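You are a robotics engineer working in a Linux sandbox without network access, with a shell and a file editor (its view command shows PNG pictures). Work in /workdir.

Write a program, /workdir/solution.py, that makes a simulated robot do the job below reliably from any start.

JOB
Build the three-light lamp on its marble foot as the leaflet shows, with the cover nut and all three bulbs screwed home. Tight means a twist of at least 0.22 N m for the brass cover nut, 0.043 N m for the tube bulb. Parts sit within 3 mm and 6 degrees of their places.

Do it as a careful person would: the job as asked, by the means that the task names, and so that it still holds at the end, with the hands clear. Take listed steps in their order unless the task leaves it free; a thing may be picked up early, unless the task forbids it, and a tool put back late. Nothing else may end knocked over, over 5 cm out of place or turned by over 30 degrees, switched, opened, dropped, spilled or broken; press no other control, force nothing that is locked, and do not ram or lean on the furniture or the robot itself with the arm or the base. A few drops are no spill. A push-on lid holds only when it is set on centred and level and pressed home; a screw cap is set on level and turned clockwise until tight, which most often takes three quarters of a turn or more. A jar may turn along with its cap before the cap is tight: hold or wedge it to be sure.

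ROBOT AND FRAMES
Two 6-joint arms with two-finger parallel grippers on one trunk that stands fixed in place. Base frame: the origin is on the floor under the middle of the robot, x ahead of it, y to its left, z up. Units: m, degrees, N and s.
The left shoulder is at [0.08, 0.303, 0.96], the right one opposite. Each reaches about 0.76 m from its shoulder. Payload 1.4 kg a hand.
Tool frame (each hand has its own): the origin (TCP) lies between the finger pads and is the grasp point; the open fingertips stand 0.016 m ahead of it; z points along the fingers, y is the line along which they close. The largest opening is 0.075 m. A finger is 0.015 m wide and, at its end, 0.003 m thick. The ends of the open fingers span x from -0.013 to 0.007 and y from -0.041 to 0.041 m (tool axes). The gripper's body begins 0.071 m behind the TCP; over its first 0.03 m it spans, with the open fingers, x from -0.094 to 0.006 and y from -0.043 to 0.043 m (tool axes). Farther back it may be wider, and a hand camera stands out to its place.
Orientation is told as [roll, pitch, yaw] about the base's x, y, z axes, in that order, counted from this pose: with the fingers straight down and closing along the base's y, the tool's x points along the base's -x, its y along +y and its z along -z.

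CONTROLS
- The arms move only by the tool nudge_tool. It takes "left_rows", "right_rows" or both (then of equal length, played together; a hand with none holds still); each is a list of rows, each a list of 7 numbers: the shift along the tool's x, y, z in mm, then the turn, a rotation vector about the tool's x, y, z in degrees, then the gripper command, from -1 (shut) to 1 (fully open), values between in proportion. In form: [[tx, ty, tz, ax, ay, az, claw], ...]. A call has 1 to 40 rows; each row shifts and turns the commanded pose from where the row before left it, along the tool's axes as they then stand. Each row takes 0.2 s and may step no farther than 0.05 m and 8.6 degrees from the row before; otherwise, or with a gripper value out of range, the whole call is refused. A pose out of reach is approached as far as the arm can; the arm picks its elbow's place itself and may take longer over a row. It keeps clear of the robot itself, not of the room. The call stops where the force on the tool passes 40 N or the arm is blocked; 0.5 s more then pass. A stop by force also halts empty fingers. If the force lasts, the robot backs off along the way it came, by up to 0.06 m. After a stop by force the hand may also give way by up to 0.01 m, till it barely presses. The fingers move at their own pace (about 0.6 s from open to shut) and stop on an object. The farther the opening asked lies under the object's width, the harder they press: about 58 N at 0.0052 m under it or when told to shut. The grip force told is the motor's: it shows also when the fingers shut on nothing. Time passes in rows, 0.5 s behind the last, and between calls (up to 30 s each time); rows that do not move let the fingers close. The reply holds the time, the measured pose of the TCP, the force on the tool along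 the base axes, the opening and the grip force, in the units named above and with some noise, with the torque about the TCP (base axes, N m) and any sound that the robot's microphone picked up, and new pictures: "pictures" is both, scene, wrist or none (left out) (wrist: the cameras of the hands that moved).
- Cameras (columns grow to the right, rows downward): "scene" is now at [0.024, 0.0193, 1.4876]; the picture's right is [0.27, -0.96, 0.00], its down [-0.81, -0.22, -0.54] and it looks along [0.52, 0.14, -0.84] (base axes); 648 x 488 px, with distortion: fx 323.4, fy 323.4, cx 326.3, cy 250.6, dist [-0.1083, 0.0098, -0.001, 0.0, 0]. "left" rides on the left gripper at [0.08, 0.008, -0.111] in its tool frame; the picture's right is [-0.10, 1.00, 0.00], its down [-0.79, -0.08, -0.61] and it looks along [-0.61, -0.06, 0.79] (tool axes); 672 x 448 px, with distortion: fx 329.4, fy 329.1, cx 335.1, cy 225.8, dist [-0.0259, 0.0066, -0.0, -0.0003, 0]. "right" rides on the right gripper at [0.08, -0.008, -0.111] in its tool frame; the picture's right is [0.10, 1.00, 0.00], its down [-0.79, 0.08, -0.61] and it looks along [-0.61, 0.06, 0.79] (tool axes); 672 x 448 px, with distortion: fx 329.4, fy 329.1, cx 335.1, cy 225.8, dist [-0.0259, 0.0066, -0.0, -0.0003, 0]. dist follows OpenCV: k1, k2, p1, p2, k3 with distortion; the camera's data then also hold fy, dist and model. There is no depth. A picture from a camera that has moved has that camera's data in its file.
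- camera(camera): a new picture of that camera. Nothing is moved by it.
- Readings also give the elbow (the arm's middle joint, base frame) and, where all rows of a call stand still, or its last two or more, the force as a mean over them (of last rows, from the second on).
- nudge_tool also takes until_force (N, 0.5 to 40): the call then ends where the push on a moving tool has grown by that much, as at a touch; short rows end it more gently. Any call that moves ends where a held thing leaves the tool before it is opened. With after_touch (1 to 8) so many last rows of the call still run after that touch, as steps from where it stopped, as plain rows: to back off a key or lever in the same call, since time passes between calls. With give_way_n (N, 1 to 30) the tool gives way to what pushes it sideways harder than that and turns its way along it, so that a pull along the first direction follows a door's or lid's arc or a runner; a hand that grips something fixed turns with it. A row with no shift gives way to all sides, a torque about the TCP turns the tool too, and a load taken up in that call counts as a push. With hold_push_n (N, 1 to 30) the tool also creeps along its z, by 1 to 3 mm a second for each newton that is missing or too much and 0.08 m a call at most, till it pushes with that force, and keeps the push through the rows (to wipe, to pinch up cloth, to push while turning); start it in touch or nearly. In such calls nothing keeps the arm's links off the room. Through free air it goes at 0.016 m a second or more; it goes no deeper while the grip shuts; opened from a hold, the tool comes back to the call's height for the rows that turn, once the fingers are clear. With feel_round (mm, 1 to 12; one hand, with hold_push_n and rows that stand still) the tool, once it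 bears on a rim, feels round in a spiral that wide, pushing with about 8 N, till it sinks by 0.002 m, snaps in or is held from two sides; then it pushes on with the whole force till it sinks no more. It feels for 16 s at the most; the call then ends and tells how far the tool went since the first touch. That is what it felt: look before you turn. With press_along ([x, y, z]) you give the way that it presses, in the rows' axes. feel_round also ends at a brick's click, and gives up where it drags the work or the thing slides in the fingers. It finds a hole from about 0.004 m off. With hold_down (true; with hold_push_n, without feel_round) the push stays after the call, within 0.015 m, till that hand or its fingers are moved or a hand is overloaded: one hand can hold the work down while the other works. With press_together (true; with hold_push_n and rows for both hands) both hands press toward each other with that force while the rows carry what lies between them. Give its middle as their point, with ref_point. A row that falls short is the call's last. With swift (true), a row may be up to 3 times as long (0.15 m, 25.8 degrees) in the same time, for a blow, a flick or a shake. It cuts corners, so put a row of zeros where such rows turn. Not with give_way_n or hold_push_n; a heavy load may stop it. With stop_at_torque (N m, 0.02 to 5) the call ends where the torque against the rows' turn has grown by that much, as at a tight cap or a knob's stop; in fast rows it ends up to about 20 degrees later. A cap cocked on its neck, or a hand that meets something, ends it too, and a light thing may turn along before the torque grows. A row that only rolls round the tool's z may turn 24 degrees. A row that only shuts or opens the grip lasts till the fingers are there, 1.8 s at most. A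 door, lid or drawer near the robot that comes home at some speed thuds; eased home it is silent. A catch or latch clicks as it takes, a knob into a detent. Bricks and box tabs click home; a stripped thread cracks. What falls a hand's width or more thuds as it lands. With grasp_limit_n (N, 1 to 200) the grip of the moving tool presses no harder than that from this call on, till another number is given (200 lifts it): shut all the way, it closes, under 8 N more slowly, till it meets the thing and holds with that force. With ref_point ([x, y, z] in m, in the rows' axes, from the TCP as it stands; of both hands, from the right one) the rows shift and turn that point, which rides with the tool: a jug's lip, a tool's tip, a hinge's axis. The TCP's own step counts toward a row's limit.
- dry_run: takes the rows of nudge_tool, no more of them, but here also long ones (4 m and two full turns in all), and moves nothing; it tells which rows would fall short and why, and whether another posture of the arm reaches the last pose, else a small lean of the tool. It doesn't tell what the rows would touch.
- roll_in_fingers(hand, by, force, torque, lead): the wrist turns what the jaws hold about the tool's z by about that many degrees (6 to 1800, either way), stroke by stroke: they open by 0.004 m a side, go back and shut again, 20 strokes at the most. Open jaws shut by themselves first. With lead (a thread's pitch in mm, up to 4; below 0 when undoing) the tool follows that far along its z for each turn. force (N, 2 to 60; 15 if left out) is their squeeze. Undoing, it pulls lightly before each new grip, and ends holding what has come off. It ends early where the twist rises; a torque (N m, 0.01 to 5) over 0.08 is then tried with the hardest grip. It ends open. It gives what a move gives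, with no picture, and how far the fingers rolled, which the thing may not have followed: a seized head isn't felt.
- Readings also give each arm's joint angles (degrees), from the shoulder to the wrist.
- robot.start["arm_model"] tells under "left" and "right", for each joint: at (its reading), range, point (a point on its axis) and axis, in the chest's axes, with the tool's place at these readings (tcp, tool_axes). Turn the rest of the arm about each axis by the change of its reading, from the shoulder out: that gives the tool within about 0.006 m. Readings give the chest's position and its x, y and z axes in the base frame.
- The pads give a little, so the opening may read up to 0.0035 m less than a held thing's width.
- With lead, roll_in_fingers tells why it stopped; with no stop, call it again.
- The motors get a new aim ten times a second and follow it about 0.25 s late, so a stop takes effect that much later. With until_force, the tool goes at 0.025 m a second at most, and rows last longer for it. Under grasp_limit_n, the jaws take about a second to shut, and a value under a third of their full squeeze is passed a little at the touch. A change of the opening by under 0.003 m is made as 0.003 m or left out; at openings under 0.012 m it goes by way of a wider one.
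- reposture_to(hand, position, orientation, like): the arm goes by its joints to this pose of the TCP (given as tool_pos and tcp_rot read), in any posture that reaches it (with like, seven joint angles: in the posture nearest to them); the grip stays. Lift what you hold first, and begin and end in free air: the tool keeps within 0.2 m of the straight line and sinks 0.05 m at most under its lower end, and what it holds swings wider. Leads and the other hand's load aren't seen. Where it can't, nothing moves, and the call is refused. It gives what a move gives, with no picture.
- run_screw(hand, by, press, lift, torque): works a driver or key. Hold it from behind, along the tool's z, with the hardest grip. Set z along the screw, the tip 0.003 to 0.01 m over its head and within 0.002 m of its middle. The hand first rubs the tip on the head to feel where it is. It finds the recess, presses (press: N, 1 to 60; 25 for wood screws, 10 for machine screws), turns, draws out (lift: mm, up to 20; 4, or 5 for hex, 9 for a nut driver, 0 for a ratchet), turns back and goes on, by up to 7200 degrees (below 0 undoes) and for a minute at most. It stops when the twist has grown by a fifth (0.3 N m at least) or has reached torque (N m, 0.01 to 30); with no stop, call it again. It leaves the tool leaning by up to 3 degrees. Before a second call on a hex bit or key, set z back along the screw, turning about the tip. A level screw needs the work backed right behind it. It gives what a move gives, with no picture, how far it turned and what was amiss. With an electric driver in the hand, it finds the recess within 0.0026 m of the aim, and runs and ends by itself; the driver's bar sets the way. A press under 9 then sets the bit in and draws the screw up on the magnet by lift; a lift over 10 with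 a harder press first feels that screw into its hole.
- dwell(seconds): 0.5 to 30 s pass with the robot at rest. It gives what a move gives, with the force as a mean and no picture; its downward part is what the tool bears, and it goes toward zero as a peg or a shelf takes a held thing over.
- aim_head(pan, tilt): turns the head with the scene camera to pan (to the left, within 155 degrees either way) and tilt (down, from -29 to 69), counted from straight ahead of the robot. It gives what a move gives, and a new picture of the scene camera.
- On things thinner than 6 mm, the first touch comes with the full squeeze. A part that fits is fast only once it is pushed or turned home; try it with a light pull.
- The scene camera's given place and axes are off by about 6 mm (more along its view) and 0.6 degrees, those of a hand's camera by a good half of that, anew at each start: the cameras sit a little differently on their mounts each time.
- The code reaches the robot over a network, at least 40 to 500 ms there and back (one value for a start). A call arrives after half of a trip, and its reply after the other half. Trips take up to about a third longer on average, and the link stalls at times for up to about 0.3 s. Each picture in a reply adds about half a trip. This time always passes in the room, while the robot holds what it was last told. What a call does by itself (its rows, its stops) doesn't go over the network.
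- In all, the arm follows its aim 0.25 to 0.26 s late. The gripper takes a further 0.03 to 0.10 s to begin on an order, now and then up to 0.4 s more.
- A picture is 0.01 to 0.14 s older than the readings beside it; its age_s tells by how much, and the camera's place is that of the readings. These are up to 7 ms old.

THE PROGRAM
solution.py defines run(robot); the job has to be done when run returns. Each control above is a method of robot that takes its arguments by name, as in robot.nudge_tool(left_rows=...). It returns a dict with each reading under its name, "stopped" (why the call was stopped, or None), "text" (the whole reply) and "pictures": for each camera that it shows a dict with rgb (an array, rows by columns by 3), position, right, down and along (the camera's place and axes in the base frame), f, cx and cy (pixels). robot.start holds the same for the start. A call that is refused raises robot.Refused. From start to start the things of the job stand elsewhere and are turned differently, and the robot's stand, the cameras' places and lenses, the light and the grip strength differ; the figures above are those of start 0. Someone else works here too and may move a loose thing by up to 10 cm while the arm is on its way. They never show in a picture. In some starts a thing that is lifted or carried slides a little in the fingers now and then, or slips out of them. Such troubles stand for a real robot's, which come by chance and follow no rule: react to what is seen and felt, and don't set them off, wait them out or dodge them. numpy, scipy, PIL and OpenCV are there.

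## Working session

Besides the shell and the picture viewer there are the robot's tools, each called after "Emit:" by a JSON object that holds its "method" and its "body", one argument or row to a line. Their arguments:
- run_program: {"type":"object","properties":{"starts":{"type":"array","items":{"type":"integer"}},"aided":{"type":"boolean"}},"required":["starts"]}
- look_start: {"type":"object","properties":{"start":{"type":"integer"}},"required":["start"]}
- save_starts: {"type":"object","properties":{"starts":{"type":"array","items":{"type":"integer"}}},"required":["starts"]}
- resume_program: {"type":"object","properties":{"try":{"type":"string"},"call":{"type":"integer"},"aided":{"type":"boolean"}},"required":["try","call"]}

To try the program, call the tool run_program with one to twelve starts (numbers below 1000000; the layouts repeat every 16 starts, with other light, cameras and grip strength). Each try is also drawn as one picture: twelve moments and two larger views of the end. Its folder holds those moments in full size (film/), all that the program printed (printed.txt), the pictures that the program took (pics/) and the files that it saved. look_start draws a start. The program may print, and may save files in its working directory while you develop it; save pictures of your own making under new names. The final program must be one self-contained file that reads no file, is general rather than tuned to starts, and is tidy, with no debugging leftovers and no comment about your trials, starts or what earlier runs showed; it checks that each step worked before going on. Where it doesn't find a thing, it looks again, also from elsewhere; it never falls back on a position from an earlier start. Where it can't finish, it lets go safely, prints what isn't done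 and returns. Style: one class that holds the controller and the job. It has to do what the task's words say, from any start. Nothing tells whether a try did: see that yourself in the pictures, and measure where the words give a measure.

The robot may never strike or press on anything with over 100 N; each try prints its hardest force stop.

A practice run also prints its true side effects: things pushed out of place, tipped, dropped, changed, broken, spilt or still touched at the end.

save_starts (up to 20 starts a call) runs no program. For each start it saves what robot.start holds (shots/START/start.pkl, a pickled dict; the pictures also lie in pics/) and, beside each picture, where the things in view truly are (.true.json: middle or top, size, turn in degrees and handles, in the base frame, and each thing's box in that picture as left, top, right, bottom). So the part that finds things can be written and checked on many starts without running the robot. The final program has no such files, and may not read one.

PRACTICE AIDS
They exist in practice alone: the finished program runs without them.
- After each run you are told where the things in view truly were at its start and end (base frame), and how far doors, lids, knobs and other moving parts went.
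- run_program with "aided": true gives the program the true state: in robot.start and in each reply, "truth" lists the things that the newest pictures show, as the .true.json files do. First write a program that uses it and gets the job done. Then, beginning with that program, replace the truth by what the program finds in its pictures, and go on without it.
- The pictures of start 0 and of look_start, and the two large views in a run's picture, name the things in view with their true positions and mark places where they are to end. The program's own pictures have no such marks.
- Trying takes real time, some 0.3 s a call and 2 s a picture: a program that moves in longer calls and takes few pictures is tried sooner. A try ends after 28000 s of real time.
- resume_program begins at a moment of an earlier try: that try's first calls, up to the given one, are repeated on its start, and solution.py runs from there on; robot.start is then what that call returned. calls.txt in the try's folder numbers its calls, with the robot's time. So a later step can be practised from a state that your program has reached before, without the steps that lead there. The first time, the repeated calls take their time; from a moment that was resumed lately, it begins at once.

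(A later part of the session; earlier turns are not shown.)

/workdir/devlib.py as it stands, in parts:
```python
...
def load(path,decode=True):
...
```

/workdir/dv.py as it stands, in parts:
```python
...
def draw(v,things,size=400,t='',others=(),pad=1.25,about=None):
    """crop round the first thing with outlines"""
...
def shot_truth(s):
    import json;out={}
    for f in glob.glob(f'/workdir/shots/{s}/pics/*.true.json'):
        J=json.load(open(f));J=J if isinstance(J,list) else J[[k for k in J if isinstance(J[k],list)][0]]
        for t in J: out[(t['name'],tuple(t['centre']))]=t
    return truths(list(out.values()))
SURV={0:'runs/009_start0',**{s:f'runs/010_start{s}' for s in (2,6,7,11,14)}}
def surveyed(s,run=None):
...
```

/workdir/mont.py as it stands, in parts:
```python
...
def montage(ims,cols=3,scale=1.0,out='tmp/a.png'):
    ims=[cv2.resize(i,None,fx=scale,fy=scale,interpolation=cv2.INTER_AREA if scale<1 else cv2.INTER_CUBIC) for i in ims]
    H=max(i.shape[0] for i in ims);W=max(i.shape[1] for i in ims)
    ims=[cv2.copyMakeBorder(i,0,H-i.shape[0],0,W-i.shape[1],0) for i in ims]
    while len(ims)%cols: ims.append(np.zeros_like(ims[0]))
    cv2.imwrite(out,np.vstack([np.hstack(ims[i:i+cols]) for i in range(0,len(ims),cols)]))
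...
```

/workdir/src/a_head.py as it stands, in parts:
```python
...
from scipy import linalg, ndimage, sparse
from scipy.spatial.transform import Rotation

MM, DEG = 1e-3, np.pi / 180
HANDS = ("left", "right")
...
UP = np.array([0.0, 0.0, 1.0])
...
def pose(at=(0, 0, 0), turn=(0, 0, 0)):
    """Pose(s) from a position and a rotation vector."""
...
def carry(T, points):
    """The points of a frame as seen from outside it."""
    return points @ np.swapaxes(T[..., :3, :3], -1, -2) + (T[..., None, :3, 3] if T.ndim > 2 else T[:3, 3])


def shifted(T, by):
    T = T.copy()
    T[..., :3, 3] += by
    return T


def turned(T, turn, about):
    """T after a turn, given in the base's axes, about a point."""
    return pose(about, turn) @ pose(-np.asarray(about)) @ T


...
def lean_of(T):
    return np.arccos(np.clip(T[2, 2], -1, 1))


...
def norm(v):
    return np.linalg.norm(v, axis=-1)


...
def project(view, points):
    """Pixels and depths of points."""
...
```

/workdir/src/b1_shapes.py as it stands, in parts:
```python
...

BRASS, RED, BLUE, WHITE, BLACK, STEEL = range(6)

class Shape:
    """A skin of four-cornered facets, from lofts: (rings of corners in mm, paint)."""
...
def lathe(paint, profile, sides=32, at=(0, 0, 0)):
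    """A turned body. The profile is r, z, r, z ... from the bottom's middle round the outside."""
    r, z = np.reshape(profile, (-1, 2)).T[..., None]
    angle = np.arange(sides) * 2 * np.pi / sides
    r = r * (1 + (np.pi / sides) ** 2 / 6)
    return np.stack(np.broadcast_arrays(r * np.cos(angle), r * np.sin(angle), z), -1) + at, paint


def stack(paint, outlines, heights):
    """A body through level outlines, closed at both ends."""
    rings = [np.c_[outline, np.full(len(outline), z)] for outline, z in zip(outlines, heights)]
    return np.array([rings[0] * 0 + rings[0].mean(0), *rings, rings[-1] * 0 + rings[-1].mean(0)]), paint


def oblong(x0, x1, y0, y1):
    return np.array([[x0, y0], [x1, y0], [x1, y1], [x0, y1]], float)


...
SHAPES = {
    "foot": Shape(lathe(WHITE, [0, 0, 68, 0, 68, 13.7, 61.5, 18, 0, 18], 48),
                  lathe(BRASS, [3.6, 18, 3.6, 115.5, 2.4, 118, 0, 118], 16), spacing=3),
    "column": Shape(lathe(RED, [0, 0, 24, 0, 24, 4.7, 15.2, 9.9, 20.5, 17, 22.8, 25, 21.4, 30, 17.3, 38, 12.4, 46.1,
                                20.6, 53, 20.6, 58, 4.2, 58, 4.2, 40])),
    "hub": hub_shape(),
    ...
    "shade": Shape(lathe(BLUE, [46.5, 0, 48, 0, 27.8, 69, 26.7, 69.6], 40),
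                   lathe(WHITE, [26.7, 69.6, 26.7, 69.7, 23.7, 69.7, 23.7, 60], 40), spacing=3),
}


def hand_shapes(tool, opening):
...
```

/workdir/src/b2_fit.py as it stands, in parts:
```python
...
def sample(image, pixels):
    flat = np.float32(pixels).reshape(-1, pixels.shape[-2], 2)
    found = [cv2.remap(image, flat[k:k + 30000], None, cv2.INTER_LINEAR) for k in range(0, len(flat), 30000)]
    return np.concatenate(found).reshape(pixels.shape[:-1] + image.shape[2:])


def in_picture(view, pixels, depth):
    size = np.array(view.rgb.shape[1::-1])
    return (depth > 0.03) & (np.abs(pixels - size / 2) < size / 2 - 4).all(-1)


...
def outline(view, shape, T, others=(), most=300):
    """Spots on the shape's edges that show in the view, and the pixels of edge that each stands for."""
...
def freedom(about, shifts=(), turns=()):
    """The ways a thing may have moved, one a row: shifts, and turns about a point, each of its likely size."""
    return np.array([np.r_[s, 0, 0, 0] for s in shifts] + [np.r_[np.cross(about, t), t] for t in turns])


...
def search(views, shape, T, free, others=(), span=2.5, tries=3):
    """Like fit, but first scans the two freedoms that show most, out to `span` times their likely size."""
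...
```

View /workdir/tmp/a.png

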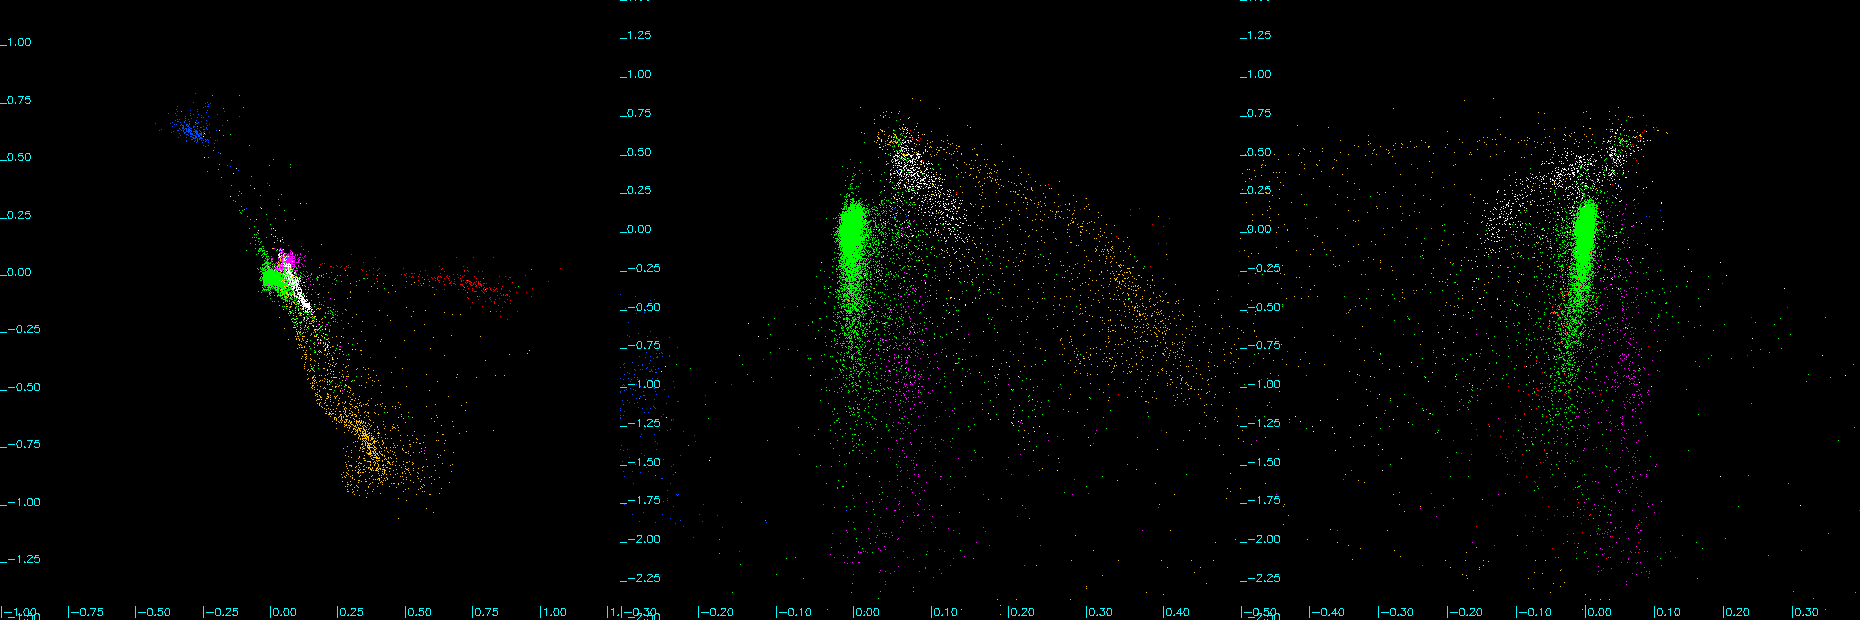

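```bash
cd /workdir && python - <<'E'
s=open('src/b1_shapes.py').read()
s=s.replace("BRASS, RED, BLUE, WHITE, BLACK, STEEL = range(6)","BRASS, RED, BLUE, WHITE, BLACK, WOOD, BARE, STEEL = range(8)")
s=s.replace('''23.7, 69.7, 23.7, 60], 40), spacing=3),
''','''23.7, 69.7, 23.7, 60], 40), spacing=3),
    "block": Shape(stack(WOOD, [oblong(-70, 70, -19, 19)] * 2, [0, 23]),
                   *[lathe(WOOD, [7.5, 23, 7.5, 23.1, 0, 23.1], 16, (x, 0, 0)) for x in (-45, 0, 45)], spacing=3),
''')
open('src/b1_shapes.py','w').write(s)
E
cat > src/b3_find.py <<'E'


# ---------------------------------------------------------------- finding things on the table

TABLE = 0.74
CELL = 5 * MM
MAP = np.stack(np.meshgrid(np.arange(0.12, 0.76, CELL), np.arange(-0.58, 0.92, CELL), indexing="ij"), -1)
COUNTS = {"foot": 1, "block": 1, "column": 1, "hub": 1, "nut": 1, "arm": 3, "cup": 3, "sleeve": 3, "shade": 3,
          "bulb": 3}
SYMMETRY = {"hub": 120 * DEG, "arm": 360 * DEG, "block": 180 * DEG}
LYING = pose((0, 0, 0), (0, np.pi / 2, 0))


def resting(kind, attitude, raised=0.0):
    """The pose of a thing that rests in this attitude with its middle over the origin."""
    corners = carry(attitude, SHAPES[kind].corners)
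    middle = carry(attitude, SHAPES[kind].middle)
    return shifted(attitude, (-middle[0], -middle[1], TABLE + raised - corners[:, 2].min()))


def usual_rests(kind):
    if kind == "bulb":
        return [resting(kind, LYING), resting(kind, LYING, 23 * MM)]
    return [resting(kind, np.eye(4))]


def hues(view):
    r, g, b = np.moveaxis(np.log(cv2.GaussianBlur(view.rgb, (0, 0), 1.2).astype(np.float32) + 10), -1, 0)
    return np.dstack([r - g, b - g, g])


def table_hue(views):
    """The commonest colour where the table must be."""
    cells = MAP[36:80:2, 76:220:2].reshape(-1, 2)
    found = []
    for view in views:
        pixels, depth = project(view, np.c_[cells, np.full(len(cells), TABLE)])
        found.append(sample(hues(view), pixels)[in_picture(view, pixels, depth) & (sample(view.open, pixels) > 0)])
    found = np.vstack(found)
    counts, us, vs = np.histogram2d(found[:, 0], found[:, 1], np.arange(-0.4, 0.4, 0.01))
    i, j = np.unravel_index(ndimage.gaussian_filter(counts, 1).argmax(), counts.shape)
    return np.median(found[norm(found[:, :2] - (us[i] + 0.005, vs[j] + 0.005)) < 0.03], 0)


def paint_odds(view, bare):
    """For each pixel, how well it suits each paint. `bare` is the table's colour in this camera."""
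    u, v, light = np.moveaxis(hues(view) - np.float32(bare), -1, 0)

    def over(value, soft):
        return np.clip(0.5 + value / (2 * soft), 0, 1)

    pale = over(u - 0.032, 0.012) * over(0.2 - u, 0.03)
    return np.dstack([over(-v - 0.9 * u - 0.1 - 0.1 * over(0.3 - light, 0.2), 0.06) * over(u - 0.03, 0.02),
                      over(u + v - 0.25, 0.1) * over(u - 0.2, 0.06),
                      over(v - u - 0.35, 0.12),
                      pale * over(v + 0.25, 0.05) * over(light + 0.55, 0.25),
                      np.maximum(pale * over(v - 0.01, 0.02) * over(-0.15 - light, 0.2), over(-1.6 - light, 0.25)),
                      over(u - 0.13, 0.03) * over(v + 0.9 * u + 0.1, 0.06) * over(0.25 - u - v, 0.06),
                      over(0.034 - abs(u), 0.012) * over(0.09 - abs(v), 0.03) * over(light + 1.8, 0.2)])


def votes(views, bare, layers):
    """For each cell over the table, layer by layer, the mean of what the views show there, and their weight."""
    points = np.float32(np.concatenate(np.broadcast_arrays(MAP[None], np.array(layers)[:, None, None, None]), -1)[..., :3])
    total, weight = np.zeros(points.shape[:3] + (7,), np.float32), np.zeros(points.shape[:3], np.float32)
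    for view in views:
        pixels, depth = project(view, points[0])
        near = (norm(points[0] - view.T[:3, 3]) < 0.6) & (depth > 0) & (np.abs(pixels - (336, 224)) < 480).all(-1)
        if near.any():
            pixels, depth = project(view, points[:, near])
            share = in_picture(view, pixels, depth) * sample(view.open, pixels) / norm(points[:, near] - view.T[:3, 3]) ** 3
            odds = paint_odds(view, bare[view.hand])
            total[:, near] += np.concatenate([sample(odds[..., :4].copy(), pixels), sample(odds[..., 4:].copy(), pixels)],
                                             -1) * share[..., None]
            weight[:, near] += share
    return total / (weight[..., None] + 2), weight


def footprint(shape, T):
    return set(map(tuple, np.round((carry(T, shape.spots)[:, :2] - MAP[0, 0]) / CELL).astype(int)))


def colour_guesses(volume, kind, rest, most):
    """The poses at which a thing best suits the colours seen, and stands out from what is round it."""
    shape = SHAPES[kind]
    shown = shape.areas * (shape.paints != STEEL)
    picks = np.searchsorted(np.cumsum(shown), (np.arange(40) + 0.5) / 40 * shown.sum())
    depth = np.resize([0.2, 0.8, 0.5], 40)[:, None]
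    probes = depth * shape.facets[picks, :2].mean(1) + (1 - depth) * shape.facets[picks, 2:].mean(1)
    skin, shell = cKDTree(shape.spots), probes + 11 * MM * shape.normals[picks]
    outside = skin.query(shell)[0] > 8 * MM
    turn = SYMMETRY.get(kind, 0) if lean_of(rest) < 0.1 or lean_of(rest) > 3 else 2 * np.pi
    yaws = np.arange(0, turn + 1e-6 * (turn == 0), 10 * DEG) if kind != "hub" or turn > 3 else np.zeros(1)
    padded = np.pad(volume, ((0, 0), (0, 0), (24, 24), (24, 24)))

    def mean(points, paints):
        cells = np.round((points - (0, 0, TABLE + CELL / 2)) / CELL).astype(int)
        found = [padded[paint, min(max(k, 0), volume.shape[1] - 1), 24 + i:, 24 + j:][:MAP.shape[0], :MAP.shape[1]]
                 for (i, j, k), paint in zip(cells, paints) if k >= -1]
        return sum(found) / len(found)

    poses = pose(turn=np.outer(yaws, UP)) @ rest
    merit = np.array([mean(carry(T, probes - 2 * MM * shape.normals[picks]), shape.paints[picks])
                      - mean(carry(T, shell[outside]), shape.paints[picks][outside]) for T in poses])
    peaks = np.argwhere((merit == ndimage.maximum_filter(merit, (9, 5, 5), mode="wrap")) & (merit > 0.08))
    peaks = sorted(map(tuple, peaks), key=lambda peak: -merit[peak])[:most]
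    return [(shifted(poses[k], (*MAP[i, j], 0)), merit[k, i, j]) for k, i, j in peaks]


def best_views(views, shape, T, count, others=()):
    near = sorted(views, key=lambda view: norm(view.T[:3, 3] - T[:3, 3]))[:3 * count]
    return sorted(near, key=lambda view: -outline(view, shape, T, others, 40).weights.sum())[:count]


def on_table(kind, T, shift, lift=1.5 * MM, turn=5 * DEG):
    """The ways a thing may be off that rests on something level."""
    round_ = kind not in SYMMETRY and abs(T[2, 2]) > 0.99
    return freedom(carry(T, SHAPES[kind].middle), np.diag([shift, shift, lift]), [] if round_ else [turn * UP])


def locate(views, kind, T, shift, others=(), any_yaw=False):
    """Fits a thing that rests near T."""
    yaws = np.arange(0, 120, 15) * DEG if any_yaw and kind == "hub" else [0]
    starts = [turned(T, yaw * UP, T[:3, 3]) for yaw in yaws]
    return max((search(views, SHAPES[kind], S, on_table(kind, S, shift), others, tries=3 if len(yaws) == 1 else 1)
                for S in starts), key=lambda found: found.share)


def find_things(views, bare, wanted, known=(), rests=usual_rests):
    """Finds up to the wanted number of each kind, away from the known things, given as (shape, pose)."""
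    volume = np.moveaxis(votes(views, bare, TABLE + CELL * (np.arange(16) + 0.5))[0], -1, 0).copy()
    taken = [footprint(*thing) for thing in known]
    guesses = []
    for kind, count in wanted.items():
        for rest in rests(kind):
            for T, merit in colour_guesses(volume, kind, rest, 3 * count + 3):
                found = locate(best_views(views, SHAPES[kind], T, 3, known), kind, T, 3 * MM, known, True)
                guesses.append(Record(kind=kind, T=found.T, share=found.share, colour=merit,
                                      merit=(found.share + 0.5 * merit) * min(1, found.length / 150)))
    things = []
    for guess in sorted(guesses, key=lambda g: -g.merit):
        cells = footprint(SHAPES[guess.kind], guess.T)
        clash = any(len(cells & other) > 0.25 * min(len(cells), len(other)) for other in taken)
        if (guess.merit > 0.55 and sum(t.kind == guess.kind for t in things) < wanted[guess.kind]
                and (not clash or carry(guess.T, SHAPES[guess.kind].corners)[:, 2].min() > TABLE + 15 * MM)
                and all(t.kind != guess.kind or norm(t.T[:3, 3] - guess.T[:3, 3]) > 0.025 for t in things)):
            things.append(guess)
            taken += [cells] * (guess.kind != "block")
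    return things, guesses
E
sed -i 's/^from scipy.spatial.transform import Rotation/from scipy.spatial import cKDTree\nfrom scipy.spatial.transform import Rotation/' src/a_head.py
cat > tmp/d1.py <<'E'
import sys;sys.path.insert(0,'/workdir')
from dv import *
ims=[]
for s in map(int,sys.argv[1:]):
    b,V,X=surveyed(s);G=pickle.load(open(SURV[s]+'/gauge.pkl','rb'));TT=shot_truth(s);t=time.time()
    bare={h:table_hue([v for v in V if v.hand==h]) for h in HANDS}
    things,gs=find_things(V,bare,COUNTS);print(s,'t',round(time.time()-t,1),len(things),bare)
    pickle.dump((things,bare),open(SURV[s]+'/things.pkl','wb'))
    for k in COUNTS:
        o=''
        for g in sorted([g for g in gs if g.kind==k],key=lambda g:-g.merit)[:COUNTS[k]+2]:
            d=[norm((G@T)[:2,3]-g.T[:2,3]) for a,T,_ in TT if a==k];o+=f" {'*' if any(g is t for t in things) else ' '}{g.share:.2f}/{g.colour:.2f}"+(f'({min(d)*1000:.0f})' if d and k!='bulb' else f'{np.round(carry(g.T,SHAPES[k].middle),2)}')
        print('  ',k.ljust(6),o)
    for g in things:
        if g.kind in('bulb','block'): v=best_views(V,SHAPES[g.kind],g.T,1)[0];ims.append(draw(v,[(SHAPES[g.kind],g.T)],240,f'{s} {g.share:.2f}'))
montage(ims,8)
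E
python tmp/d1.py 0 2 6 7 11 14
```

```text
0 t 8.1 19 {'left': array([-0.06, -0.08,  4.95], dtype=float32), 'right': array([-0.04, -0.1 ,  4.81], dtype=float32)}
   foot    *0.91/0.36(2)  0.26/0.27(573)  0.19/0.24(561)
   block    0.25/0.53[0.39 0.79 0.75]  0.16/0.58[0.53 0.76 0.75]  0.16/0.58[0.4  0.79 0.75]
   column  *0.81/0.48(2)  0.18/0.31(1138)  0.12/0.27(1092)
   hub     *0.71/0.47(3)  0.20/0.59(151)  0.23/0.47(414)
   nut     *0.79/0.47(2)  0.60/0.31(551)  0.51/0.28(412)
   arm     *0.71/0.50(2) *0.70/0.48(3) *0.56/0.44(3)  0.47/0.35(3)  0.45/0.36(3)
   cup     *0.86/0.66(1) *0.85/0.56(1) *0.79/0.46(5)  0.29/0.45(264)  0.17/0.59(404)
   sleeve  *0.78/0.50(1) *0.78/0.47(2) *0.77/0.49(2)  0.15/0.30(183)  0.14/0.25(126)
   shade   *0.80/0.45(2) *0.77/0.43(2) *0.76/0.43(1)  0.17/0.19(47)  0.17/0.11(48)
   bulb    *0.69/0.73[0.47 0.1  0.75] *0.71/0.61[ 0.5  -0.27  0.75] *0.46/0.67[ 0.43 -0.22  0.75]  0.40/0.68[ 0.42 -0.21  0.75]  0.43/0.62[ 0.49 -0.28  0.75]
2 t 8.2 19 {'left': array([-0.06, -0.08,  4.91], dtype=float32), 'right': array([-0.04, -0.09,  4.77], dtype=float32)}
   foot    *0.89/0.39(2)  0.01/0.24(293)  0.00/0.25(298)
   block    0.24/0.57[0.13 0.47 0.75]  0.23/0.55[0.41 0.81 0.75]  0.16/0.50[0.42 0.78 0.75]
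   column  *0.76/0.48(1)  0.14/0.28(833)  0.09/0.35(866)
   hub     *0.72/0.42(1)  0.19/0.53(130)  0.22/0.37(310)
   nut     *0.80/0.47(1)  0.49/0.29(402)  0.48/0.29(201)
   arm     *0.71/0.52(2) *0.69/0.42(1) *0.41/0.43(2)  0.46/0.31(2)  0.46/0.31(2)
   cup     *0.85/0.49(1) *0.83/0.43(4) *0.76/0.44(2)  0.28/0.50(206)  0.25/0.43(91)
   sleeve  *0.80/0.52(2) *0.76/0.51(1) *0.71/0.59(0)  0.16/0.30(794)  0.17/0.29(235)
   shade   *0.77/0.44(1) *0.76/0.39(1) *0.66/0.41(3)  0.14/0.29(51)  0.13/0.15(51)
   bulb    *0.53/0.73[ 0.5  -0.01  0.75] *0.54/0.58[ 0.53 -0.29  0.75] *0.46/0.68[ 0.33 -0.3   0.75]  0.34/0.59[ 0.33 -0.29  0.75]  0.28/0.70[0.51 0.01 0.75]
6 t 8.2 19 {'left': array([-0.05, -0.11,  4.91], dtype=float32), 'right': array([-0.01, -0.14,  4.78], dtype=float32)}
   foot    *0.83/0.40(1)  0.10/0.25(554)  0.04/0.28(271)
   block    0.21/0.54[0.37 0.84 0.75]  0.16/0.50[0.43 0.79 0.75]  0.13/0.56[0.44 0.79 0.75]
   column  *0.73/0.45(3)  0.19/0.27(1043)  0.05/0.36(1036)
   hub     *0.43/0.44(5)  0.18/0.53(209)  0.20/0.46(543)
   nut     *0.82/0.44(2)  0.50/0.34(657)  0.42/0.25(529)
   arm     *0.73/0.47(2) *0.62/0.45(1) *0.49/0.38(2)  0.47/0.33(2)  0.46/0.35(2)
   cup     *0.78/0.67(2) *0.76/0.45(4) *0.72/0.38(6)  0.25/0.58(492)  0.22/0.41(344)
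   sleeve  *0.66/0.54(0) *0.67/0.49(1) *0.65/0.40(1)  0.16/0.31(442)  0.14/0.26(198)
   shade   *0.72/0.46(2) *0.66/0.40(2) *0.56/0.42(2)  0.13/0.26(50)  0.12/0.18(56)
   bulb    *0.46/0.56[0.56 0.03 0.75] *0.44/0.43[0.42 0.81 0.78]  0.36/0.57[0.56 0.02 0.75] *0.30/0.54[ 0.75 -0.42  0.75]  0.32/0.44[0.41 0.81 0.77]
7 t 7.9 19 {'left': array([-0.04, -0.08,  4.94], dtype=float32), 'right': array([-0.05, -0.11,  4.7 ], dtype=float32)}
   foot    *0.82/0.40(2)  0.10/0.25(651)  0.08/0.25(821)
   block    0.13/0.51[0.5  0.65 0.75]  0.01/0.55[0.31 0.85 0.75]  0.02/0.49[0.46 0.82 0.75]
   column  *0.77/0.55(2)  0.14/0.31(934)  0.09/0.39(949)
   hub     *0.70/0.43(3)  0.21/0.62(106)  0.18/0.34(461)
   nut     *0.86/0.46(2)  0.52/0.28(393)  0.40/0.27(401)
   arm     *0.70/0.50(1) *0.69/0.45(3) *0.57/0.54(3)  0.46/0.35(3)  0.44/0.35(1)
   cup     *0.77/0.52(1) *0.80/0.39(1) *0.75/0.45(2)  0.21/0.60(322)  0.14/0.39(360)
   sleeve  *0.68/0.50(2) *0.66/0.49(3) *0.67/0.43(2)  0.17/0.31(431)  0.13/0.31(538)
   shade   *0.68/0.46(4) *0.69/0.41(4) *0.61/0.43(3)  0.20/0.16(314)  0.16/0.15(45)
   bulb    *0.64/0.79[ 0.21 -0.37  0.75] *0.64/0.67[ 0.42 -0.36  0.75] *0.58/0.72[ 0.45 -0.1   0.75]  0.51/0.76[ 0.21 -0.35  0.75]  0.53/0.69[ 0.46 -0.11  0.75]
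11 t 8.0 18 {'left': array([-0.08, -0.08,  4.92], dtype=float32), 'right': array([-0.04, -0.1 ,  4.78], dtype=float32)}
   foot    *0.81/0.43(1)  0.17/0.27(477)  0.15/0.26(438)
   block    0.20/0.50[0.4  0.63 0.75]  0.17/0.50[0.4  0.61 0.75]  0.14/0.50[0.4  0.69 0.75]
   column  *0.69/0.55(2)  0.11/0.27(837)  0.13/0.22(779)
   hub     *0.68/0.54(4)  0.13/0.63(137)  0.23/0.36(405)
   nut     *0.73/0.49(3)  0.49/0.28(292)  0.48/0.27(365)
   arm     *0.60/0.51(5) *0.58/0.50(3) *0.36/0.45(3)  0.41/0.34(4)  0.37/0.33(3)
   cup     *0.81/0.51(1) *0.77/0.52(1) *0.69/0.43(3)  0.19/0.53(309)  0.17/0.55(288)
   sleeve  *0.74/0.42(1) *0.71/0.44(1) *0.69/0.44(3)  0.18/0.24(68)  0.13/0.32(503)
   shade   *0.72/0.43(2) *0.72/0.40(4) *0.67/0.44(3)  0.16/0.13(49)  0.14/0.16(48)
   bulb    *0.57/0.59[ 0.57 -0.07  0.75] *0.51/0.67[ 0.37 -0.14  0.75]  0.49/0.68[ 0.35 -0.14  0.75]  0.46/0.58[ 0.57 -0.07  0.75]  0.28/0.46[0.42 0.19 0.77]
14 t 8.2 19 {'left': array([-0.05, -0.08,  4.96], dtype=float32), 'right': array([-0.03, -0.09,  4.76], dtype=float32)}
   foot    *0.86/0.40(1)  0.12/0.30(633)  0.08/0.27(628)
   block    0.23/0.48[0.35 0.73 0.75]  0.12/0.67[0.35 0.86 0.75]  0.16/0.52[0.42 0.69 0.75]
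   column  *0.81/0.46(1)  0.18/0.28(927)  0.13/0.33(946)
   hub     *0.69/0.52(1)  0.21/0.58(278)  0.20/0.38(370)
   nut     *0.83/0.44(1)  0.61/0.30(624)  0.54/0.27(492)
   arm     *0.70/0.45(1) *0.61/0.50(1) *0.53/0.49(1)  0.57/0.35(1)  0.46/0.36(1)
   cup     *0.86/0.54(1) *0.87/0.51(2) *0.86/0.41(2)  0.19/0.58(491)  0.20/0.50(232)
   sleeve  *0.80/0.55(2) *0.79/0.45(3) *0.76/0.44(2)  0.17/0.27(680)  0.17/0.25(630)
   shade   *0.73/0.48(2) *0.74/0.42(2) *0.74/0.40(3)  0.24/0.15(371)  0.22/0.16(368)
   bulb    *0.73/0.58[ 0.3  -0.39  0.75] *0.58/0.74[ 0.36 -0.28  0.75] *0.47/0.70[ 0.46 -0.3   0.75]  0.43/0.75[ 0.37 -0.28  0.75]  0.42/0.64[ 0.45 -0.29  0.75]
```

View /workdir/tmp/a.png

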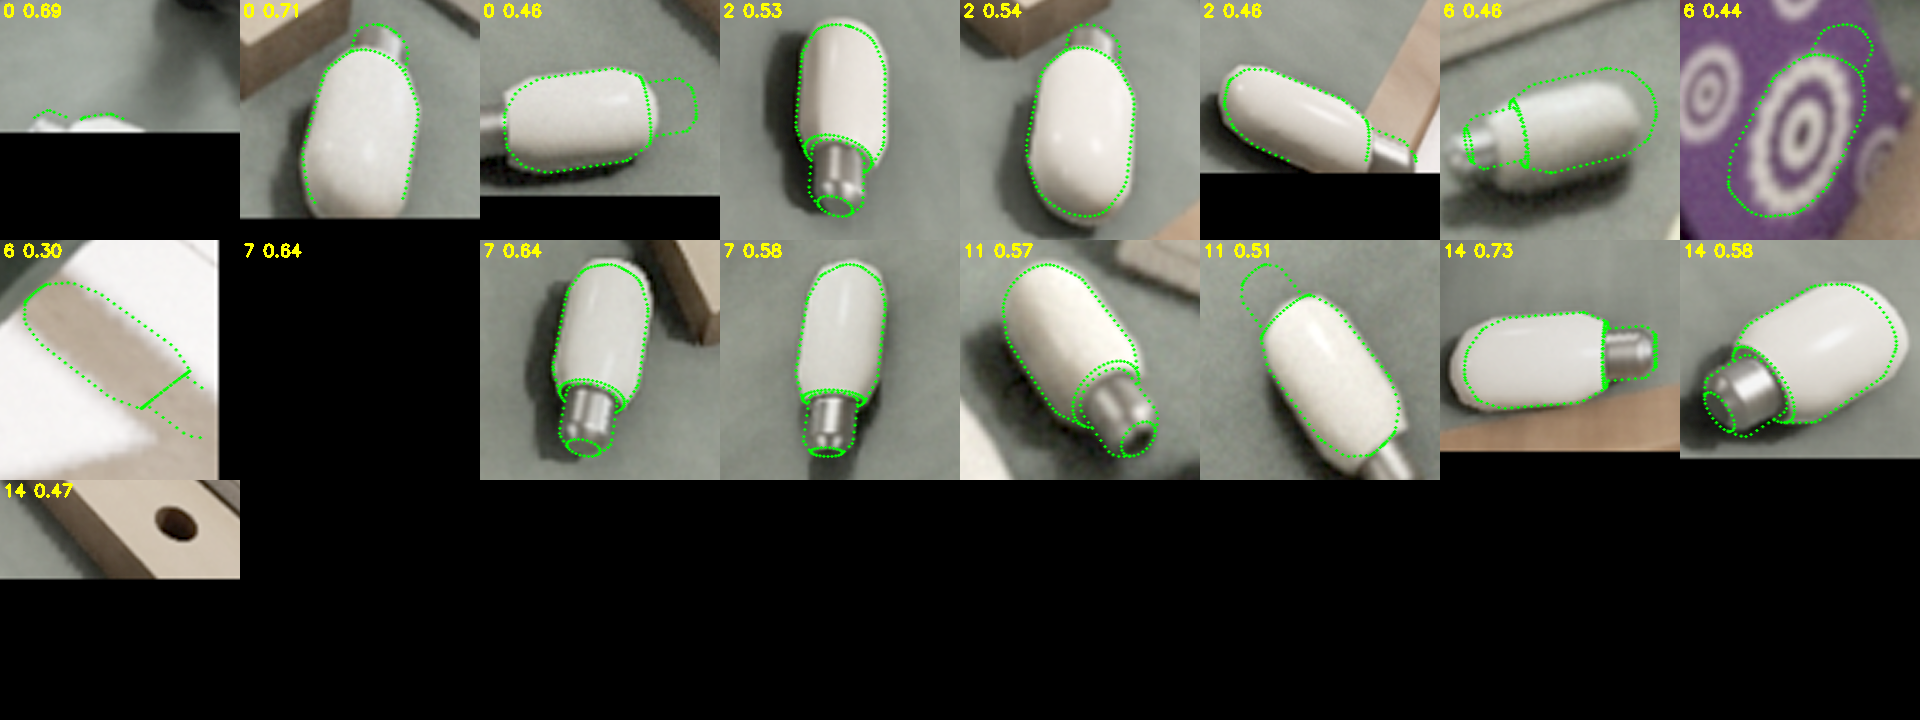

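```bash
cd /workdir && ls -la . src tmp runs | head -120 && wc -l src/*.py
```

```text
.:
total 96
drwxr-xr-x  9 agent agent 4096 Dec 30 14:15 .
drwxr-xr-x 22 root  root  4096 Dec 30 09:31 ..
drwxr-xr-x  2 agent agent 4096 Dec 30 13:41 __pycache__
-rw-r--r--  1 agent agent 3041 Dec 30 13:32 devlib.py
-rw-r--r--  1 agent agent 6195 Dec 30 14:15 dims.py
-rw-r--r--  1 agent agent 3773 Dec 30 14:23 dv.py
-rw-r--r--  1 agent agent 3003 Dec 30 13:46 errfit.py
-rw-r--r--  1 agent agent 2530 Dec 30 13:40 kin.py
-rw-r--r--  1 agent agent  713 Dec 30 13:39 kin0.py
-rw-r--r--  1 agent agent 1237 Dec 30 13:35 mont.py
drwxr-xr-x  2 agent agent 4096 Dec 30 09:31 pics
-rw-r--r--  1 agent agent 1887 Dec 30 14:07 rect.py
drwxr-xr-x 16 agent agent 4096 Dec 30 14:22 runs
-rw-r--r--  1 agent agent 5371 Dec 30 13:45 sfm.py
drwxr-xr-x 18 agent agent 4096 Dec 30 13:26 shots
-rw-r--r--  1 agent agent  597 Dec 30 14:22 solution.py
drwxr-xr-x  2 agent agent 4096 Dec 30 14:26 src
drwxr-xr-x  3 agent agent 4096 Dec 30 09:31 start0
-rw-r--r--  1 agent agent 1470 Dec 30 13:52 t_ba.py
drwxr-xr-x  2 agent agent 4096 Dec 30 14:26 tmp
-rw-r--r--  1 agent agent  684 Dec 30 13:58 zoom.py

runs:
total 64
drwxr-xr-x 16 agent agent 4096 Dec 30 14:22 .
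drwxr-xr-x  9 agent agent 4096 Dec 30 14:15 ..
drwxr-xr-x  3 agent agent 4096 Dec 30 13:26 002_start1
drwxr-xr-x  4 agent agent 4096 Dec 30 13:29 003_start0
drwxr-xr-x  4 agent agent 4096 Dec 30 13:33 004_start0
drwxr-xr-x  4 agent agent 4096 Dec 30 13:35 005_start0
drwxr-xr-x  4 agent agent 4096 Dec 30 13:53 006_start0
drwxr-xr-x  4 agent agent 4096 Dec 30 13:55 006_start3
drwxr-xr-x  4 agent agent 4096 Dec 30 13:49 007_start0
drwxr-xr-x  4 agent agent 4096 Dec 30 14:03 008_start0
drwxr-xr-x  4 agent agent 4096 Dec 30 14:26 009_start0
drwxr-xr-x  4 agent agent 4096 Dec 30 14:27 010_start11
drwxr-xr-x  4 agent agent 4096 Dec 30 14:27 010_start14
drwxr-xr-x  4 agent agent 4096 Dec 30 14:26 010_start2
drwxr-xr-x  4 agent agent 4096 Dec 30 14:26 010_start6
drwxr-xr-x  4 agent agent 4096 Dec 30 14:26 010_start7

src:
total 64
drwxr-xr-x 2 agent agent  4096 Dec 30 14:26 .
drwxr-xr-x 9 agent agent  4096 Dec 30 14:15 ..
-rw-r--r-- 1 agent agent 13304 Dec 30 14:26 a_head.py
-rw-r--r-- 1 agent agent  7174 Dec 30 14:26 b1_shapes.py
-rw-r--r-- 1 agent agent  8679 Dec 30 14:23 b2_fit.py
-rw-r--r-- 1 agent agent  8110 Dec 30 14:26 b3_find.py
-rw-r--r-- 1 agent agent  5354 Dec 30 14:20 c_ctl.py
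-rw-r--r-- 1 agent agent  1208 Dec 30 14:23 d_look.py

tmp:
total 13340
drwxr-xr-x 2 agent agent    4096 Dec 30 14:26 .
drwxr-xr-x 9 agent agent    4096 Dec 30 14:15 ..
-rw-r--r-- 1 agent agent  967933 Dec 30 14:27 a.png
-rw-r--r-- 1 agent agent 3768632 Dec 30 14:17 b.png
-rw-r--r-- 1 agent agent    2638 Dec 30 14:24 c1.py
-rw-r--r-- 1 agent agent  588800 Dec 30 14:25 col.npy
-rw-r--r-- 1 agent agent    1005 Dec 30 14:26 d1.py
-rw-r--r-- 1 agent agent    1120 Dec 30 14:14 f1.py
-rw-r--r-- 1 agent agent    1642 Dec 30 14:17 f2.py
-rw-r--r-- 1 agent agent    1107 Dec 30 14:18 f3.py
-rw-r--r-- 1 agent agent     557 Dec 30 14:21 g1.py
-rw-r--r-- 1 agent agent    1222 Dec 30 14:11 r2.py
-rw-r--r-- 1 agent agent     579 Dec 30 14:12 r3.py
-rw-r--r-- 1 agent agent    1619 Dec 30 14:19 r4.py
-rw-r--r-- 1 agent agent 2113340 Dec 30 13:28 sc0.png
-rw-r--r-- 1 agent agent 2103922 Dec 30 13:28 sc1.png
-rw-r--r-- 1 agent agent 2038214 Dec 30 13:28 sc2.png
-rw-r--r-- 1 agent agent 2023340 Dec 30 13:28 sc3.png
  299 src/a_head.py
  127 src/b1_shapes.py
  153 src/b2_fit.py
  149 src/b3_find.py
  111 src/c_ctl.py
   21 src/d_look.py
  860 total
```

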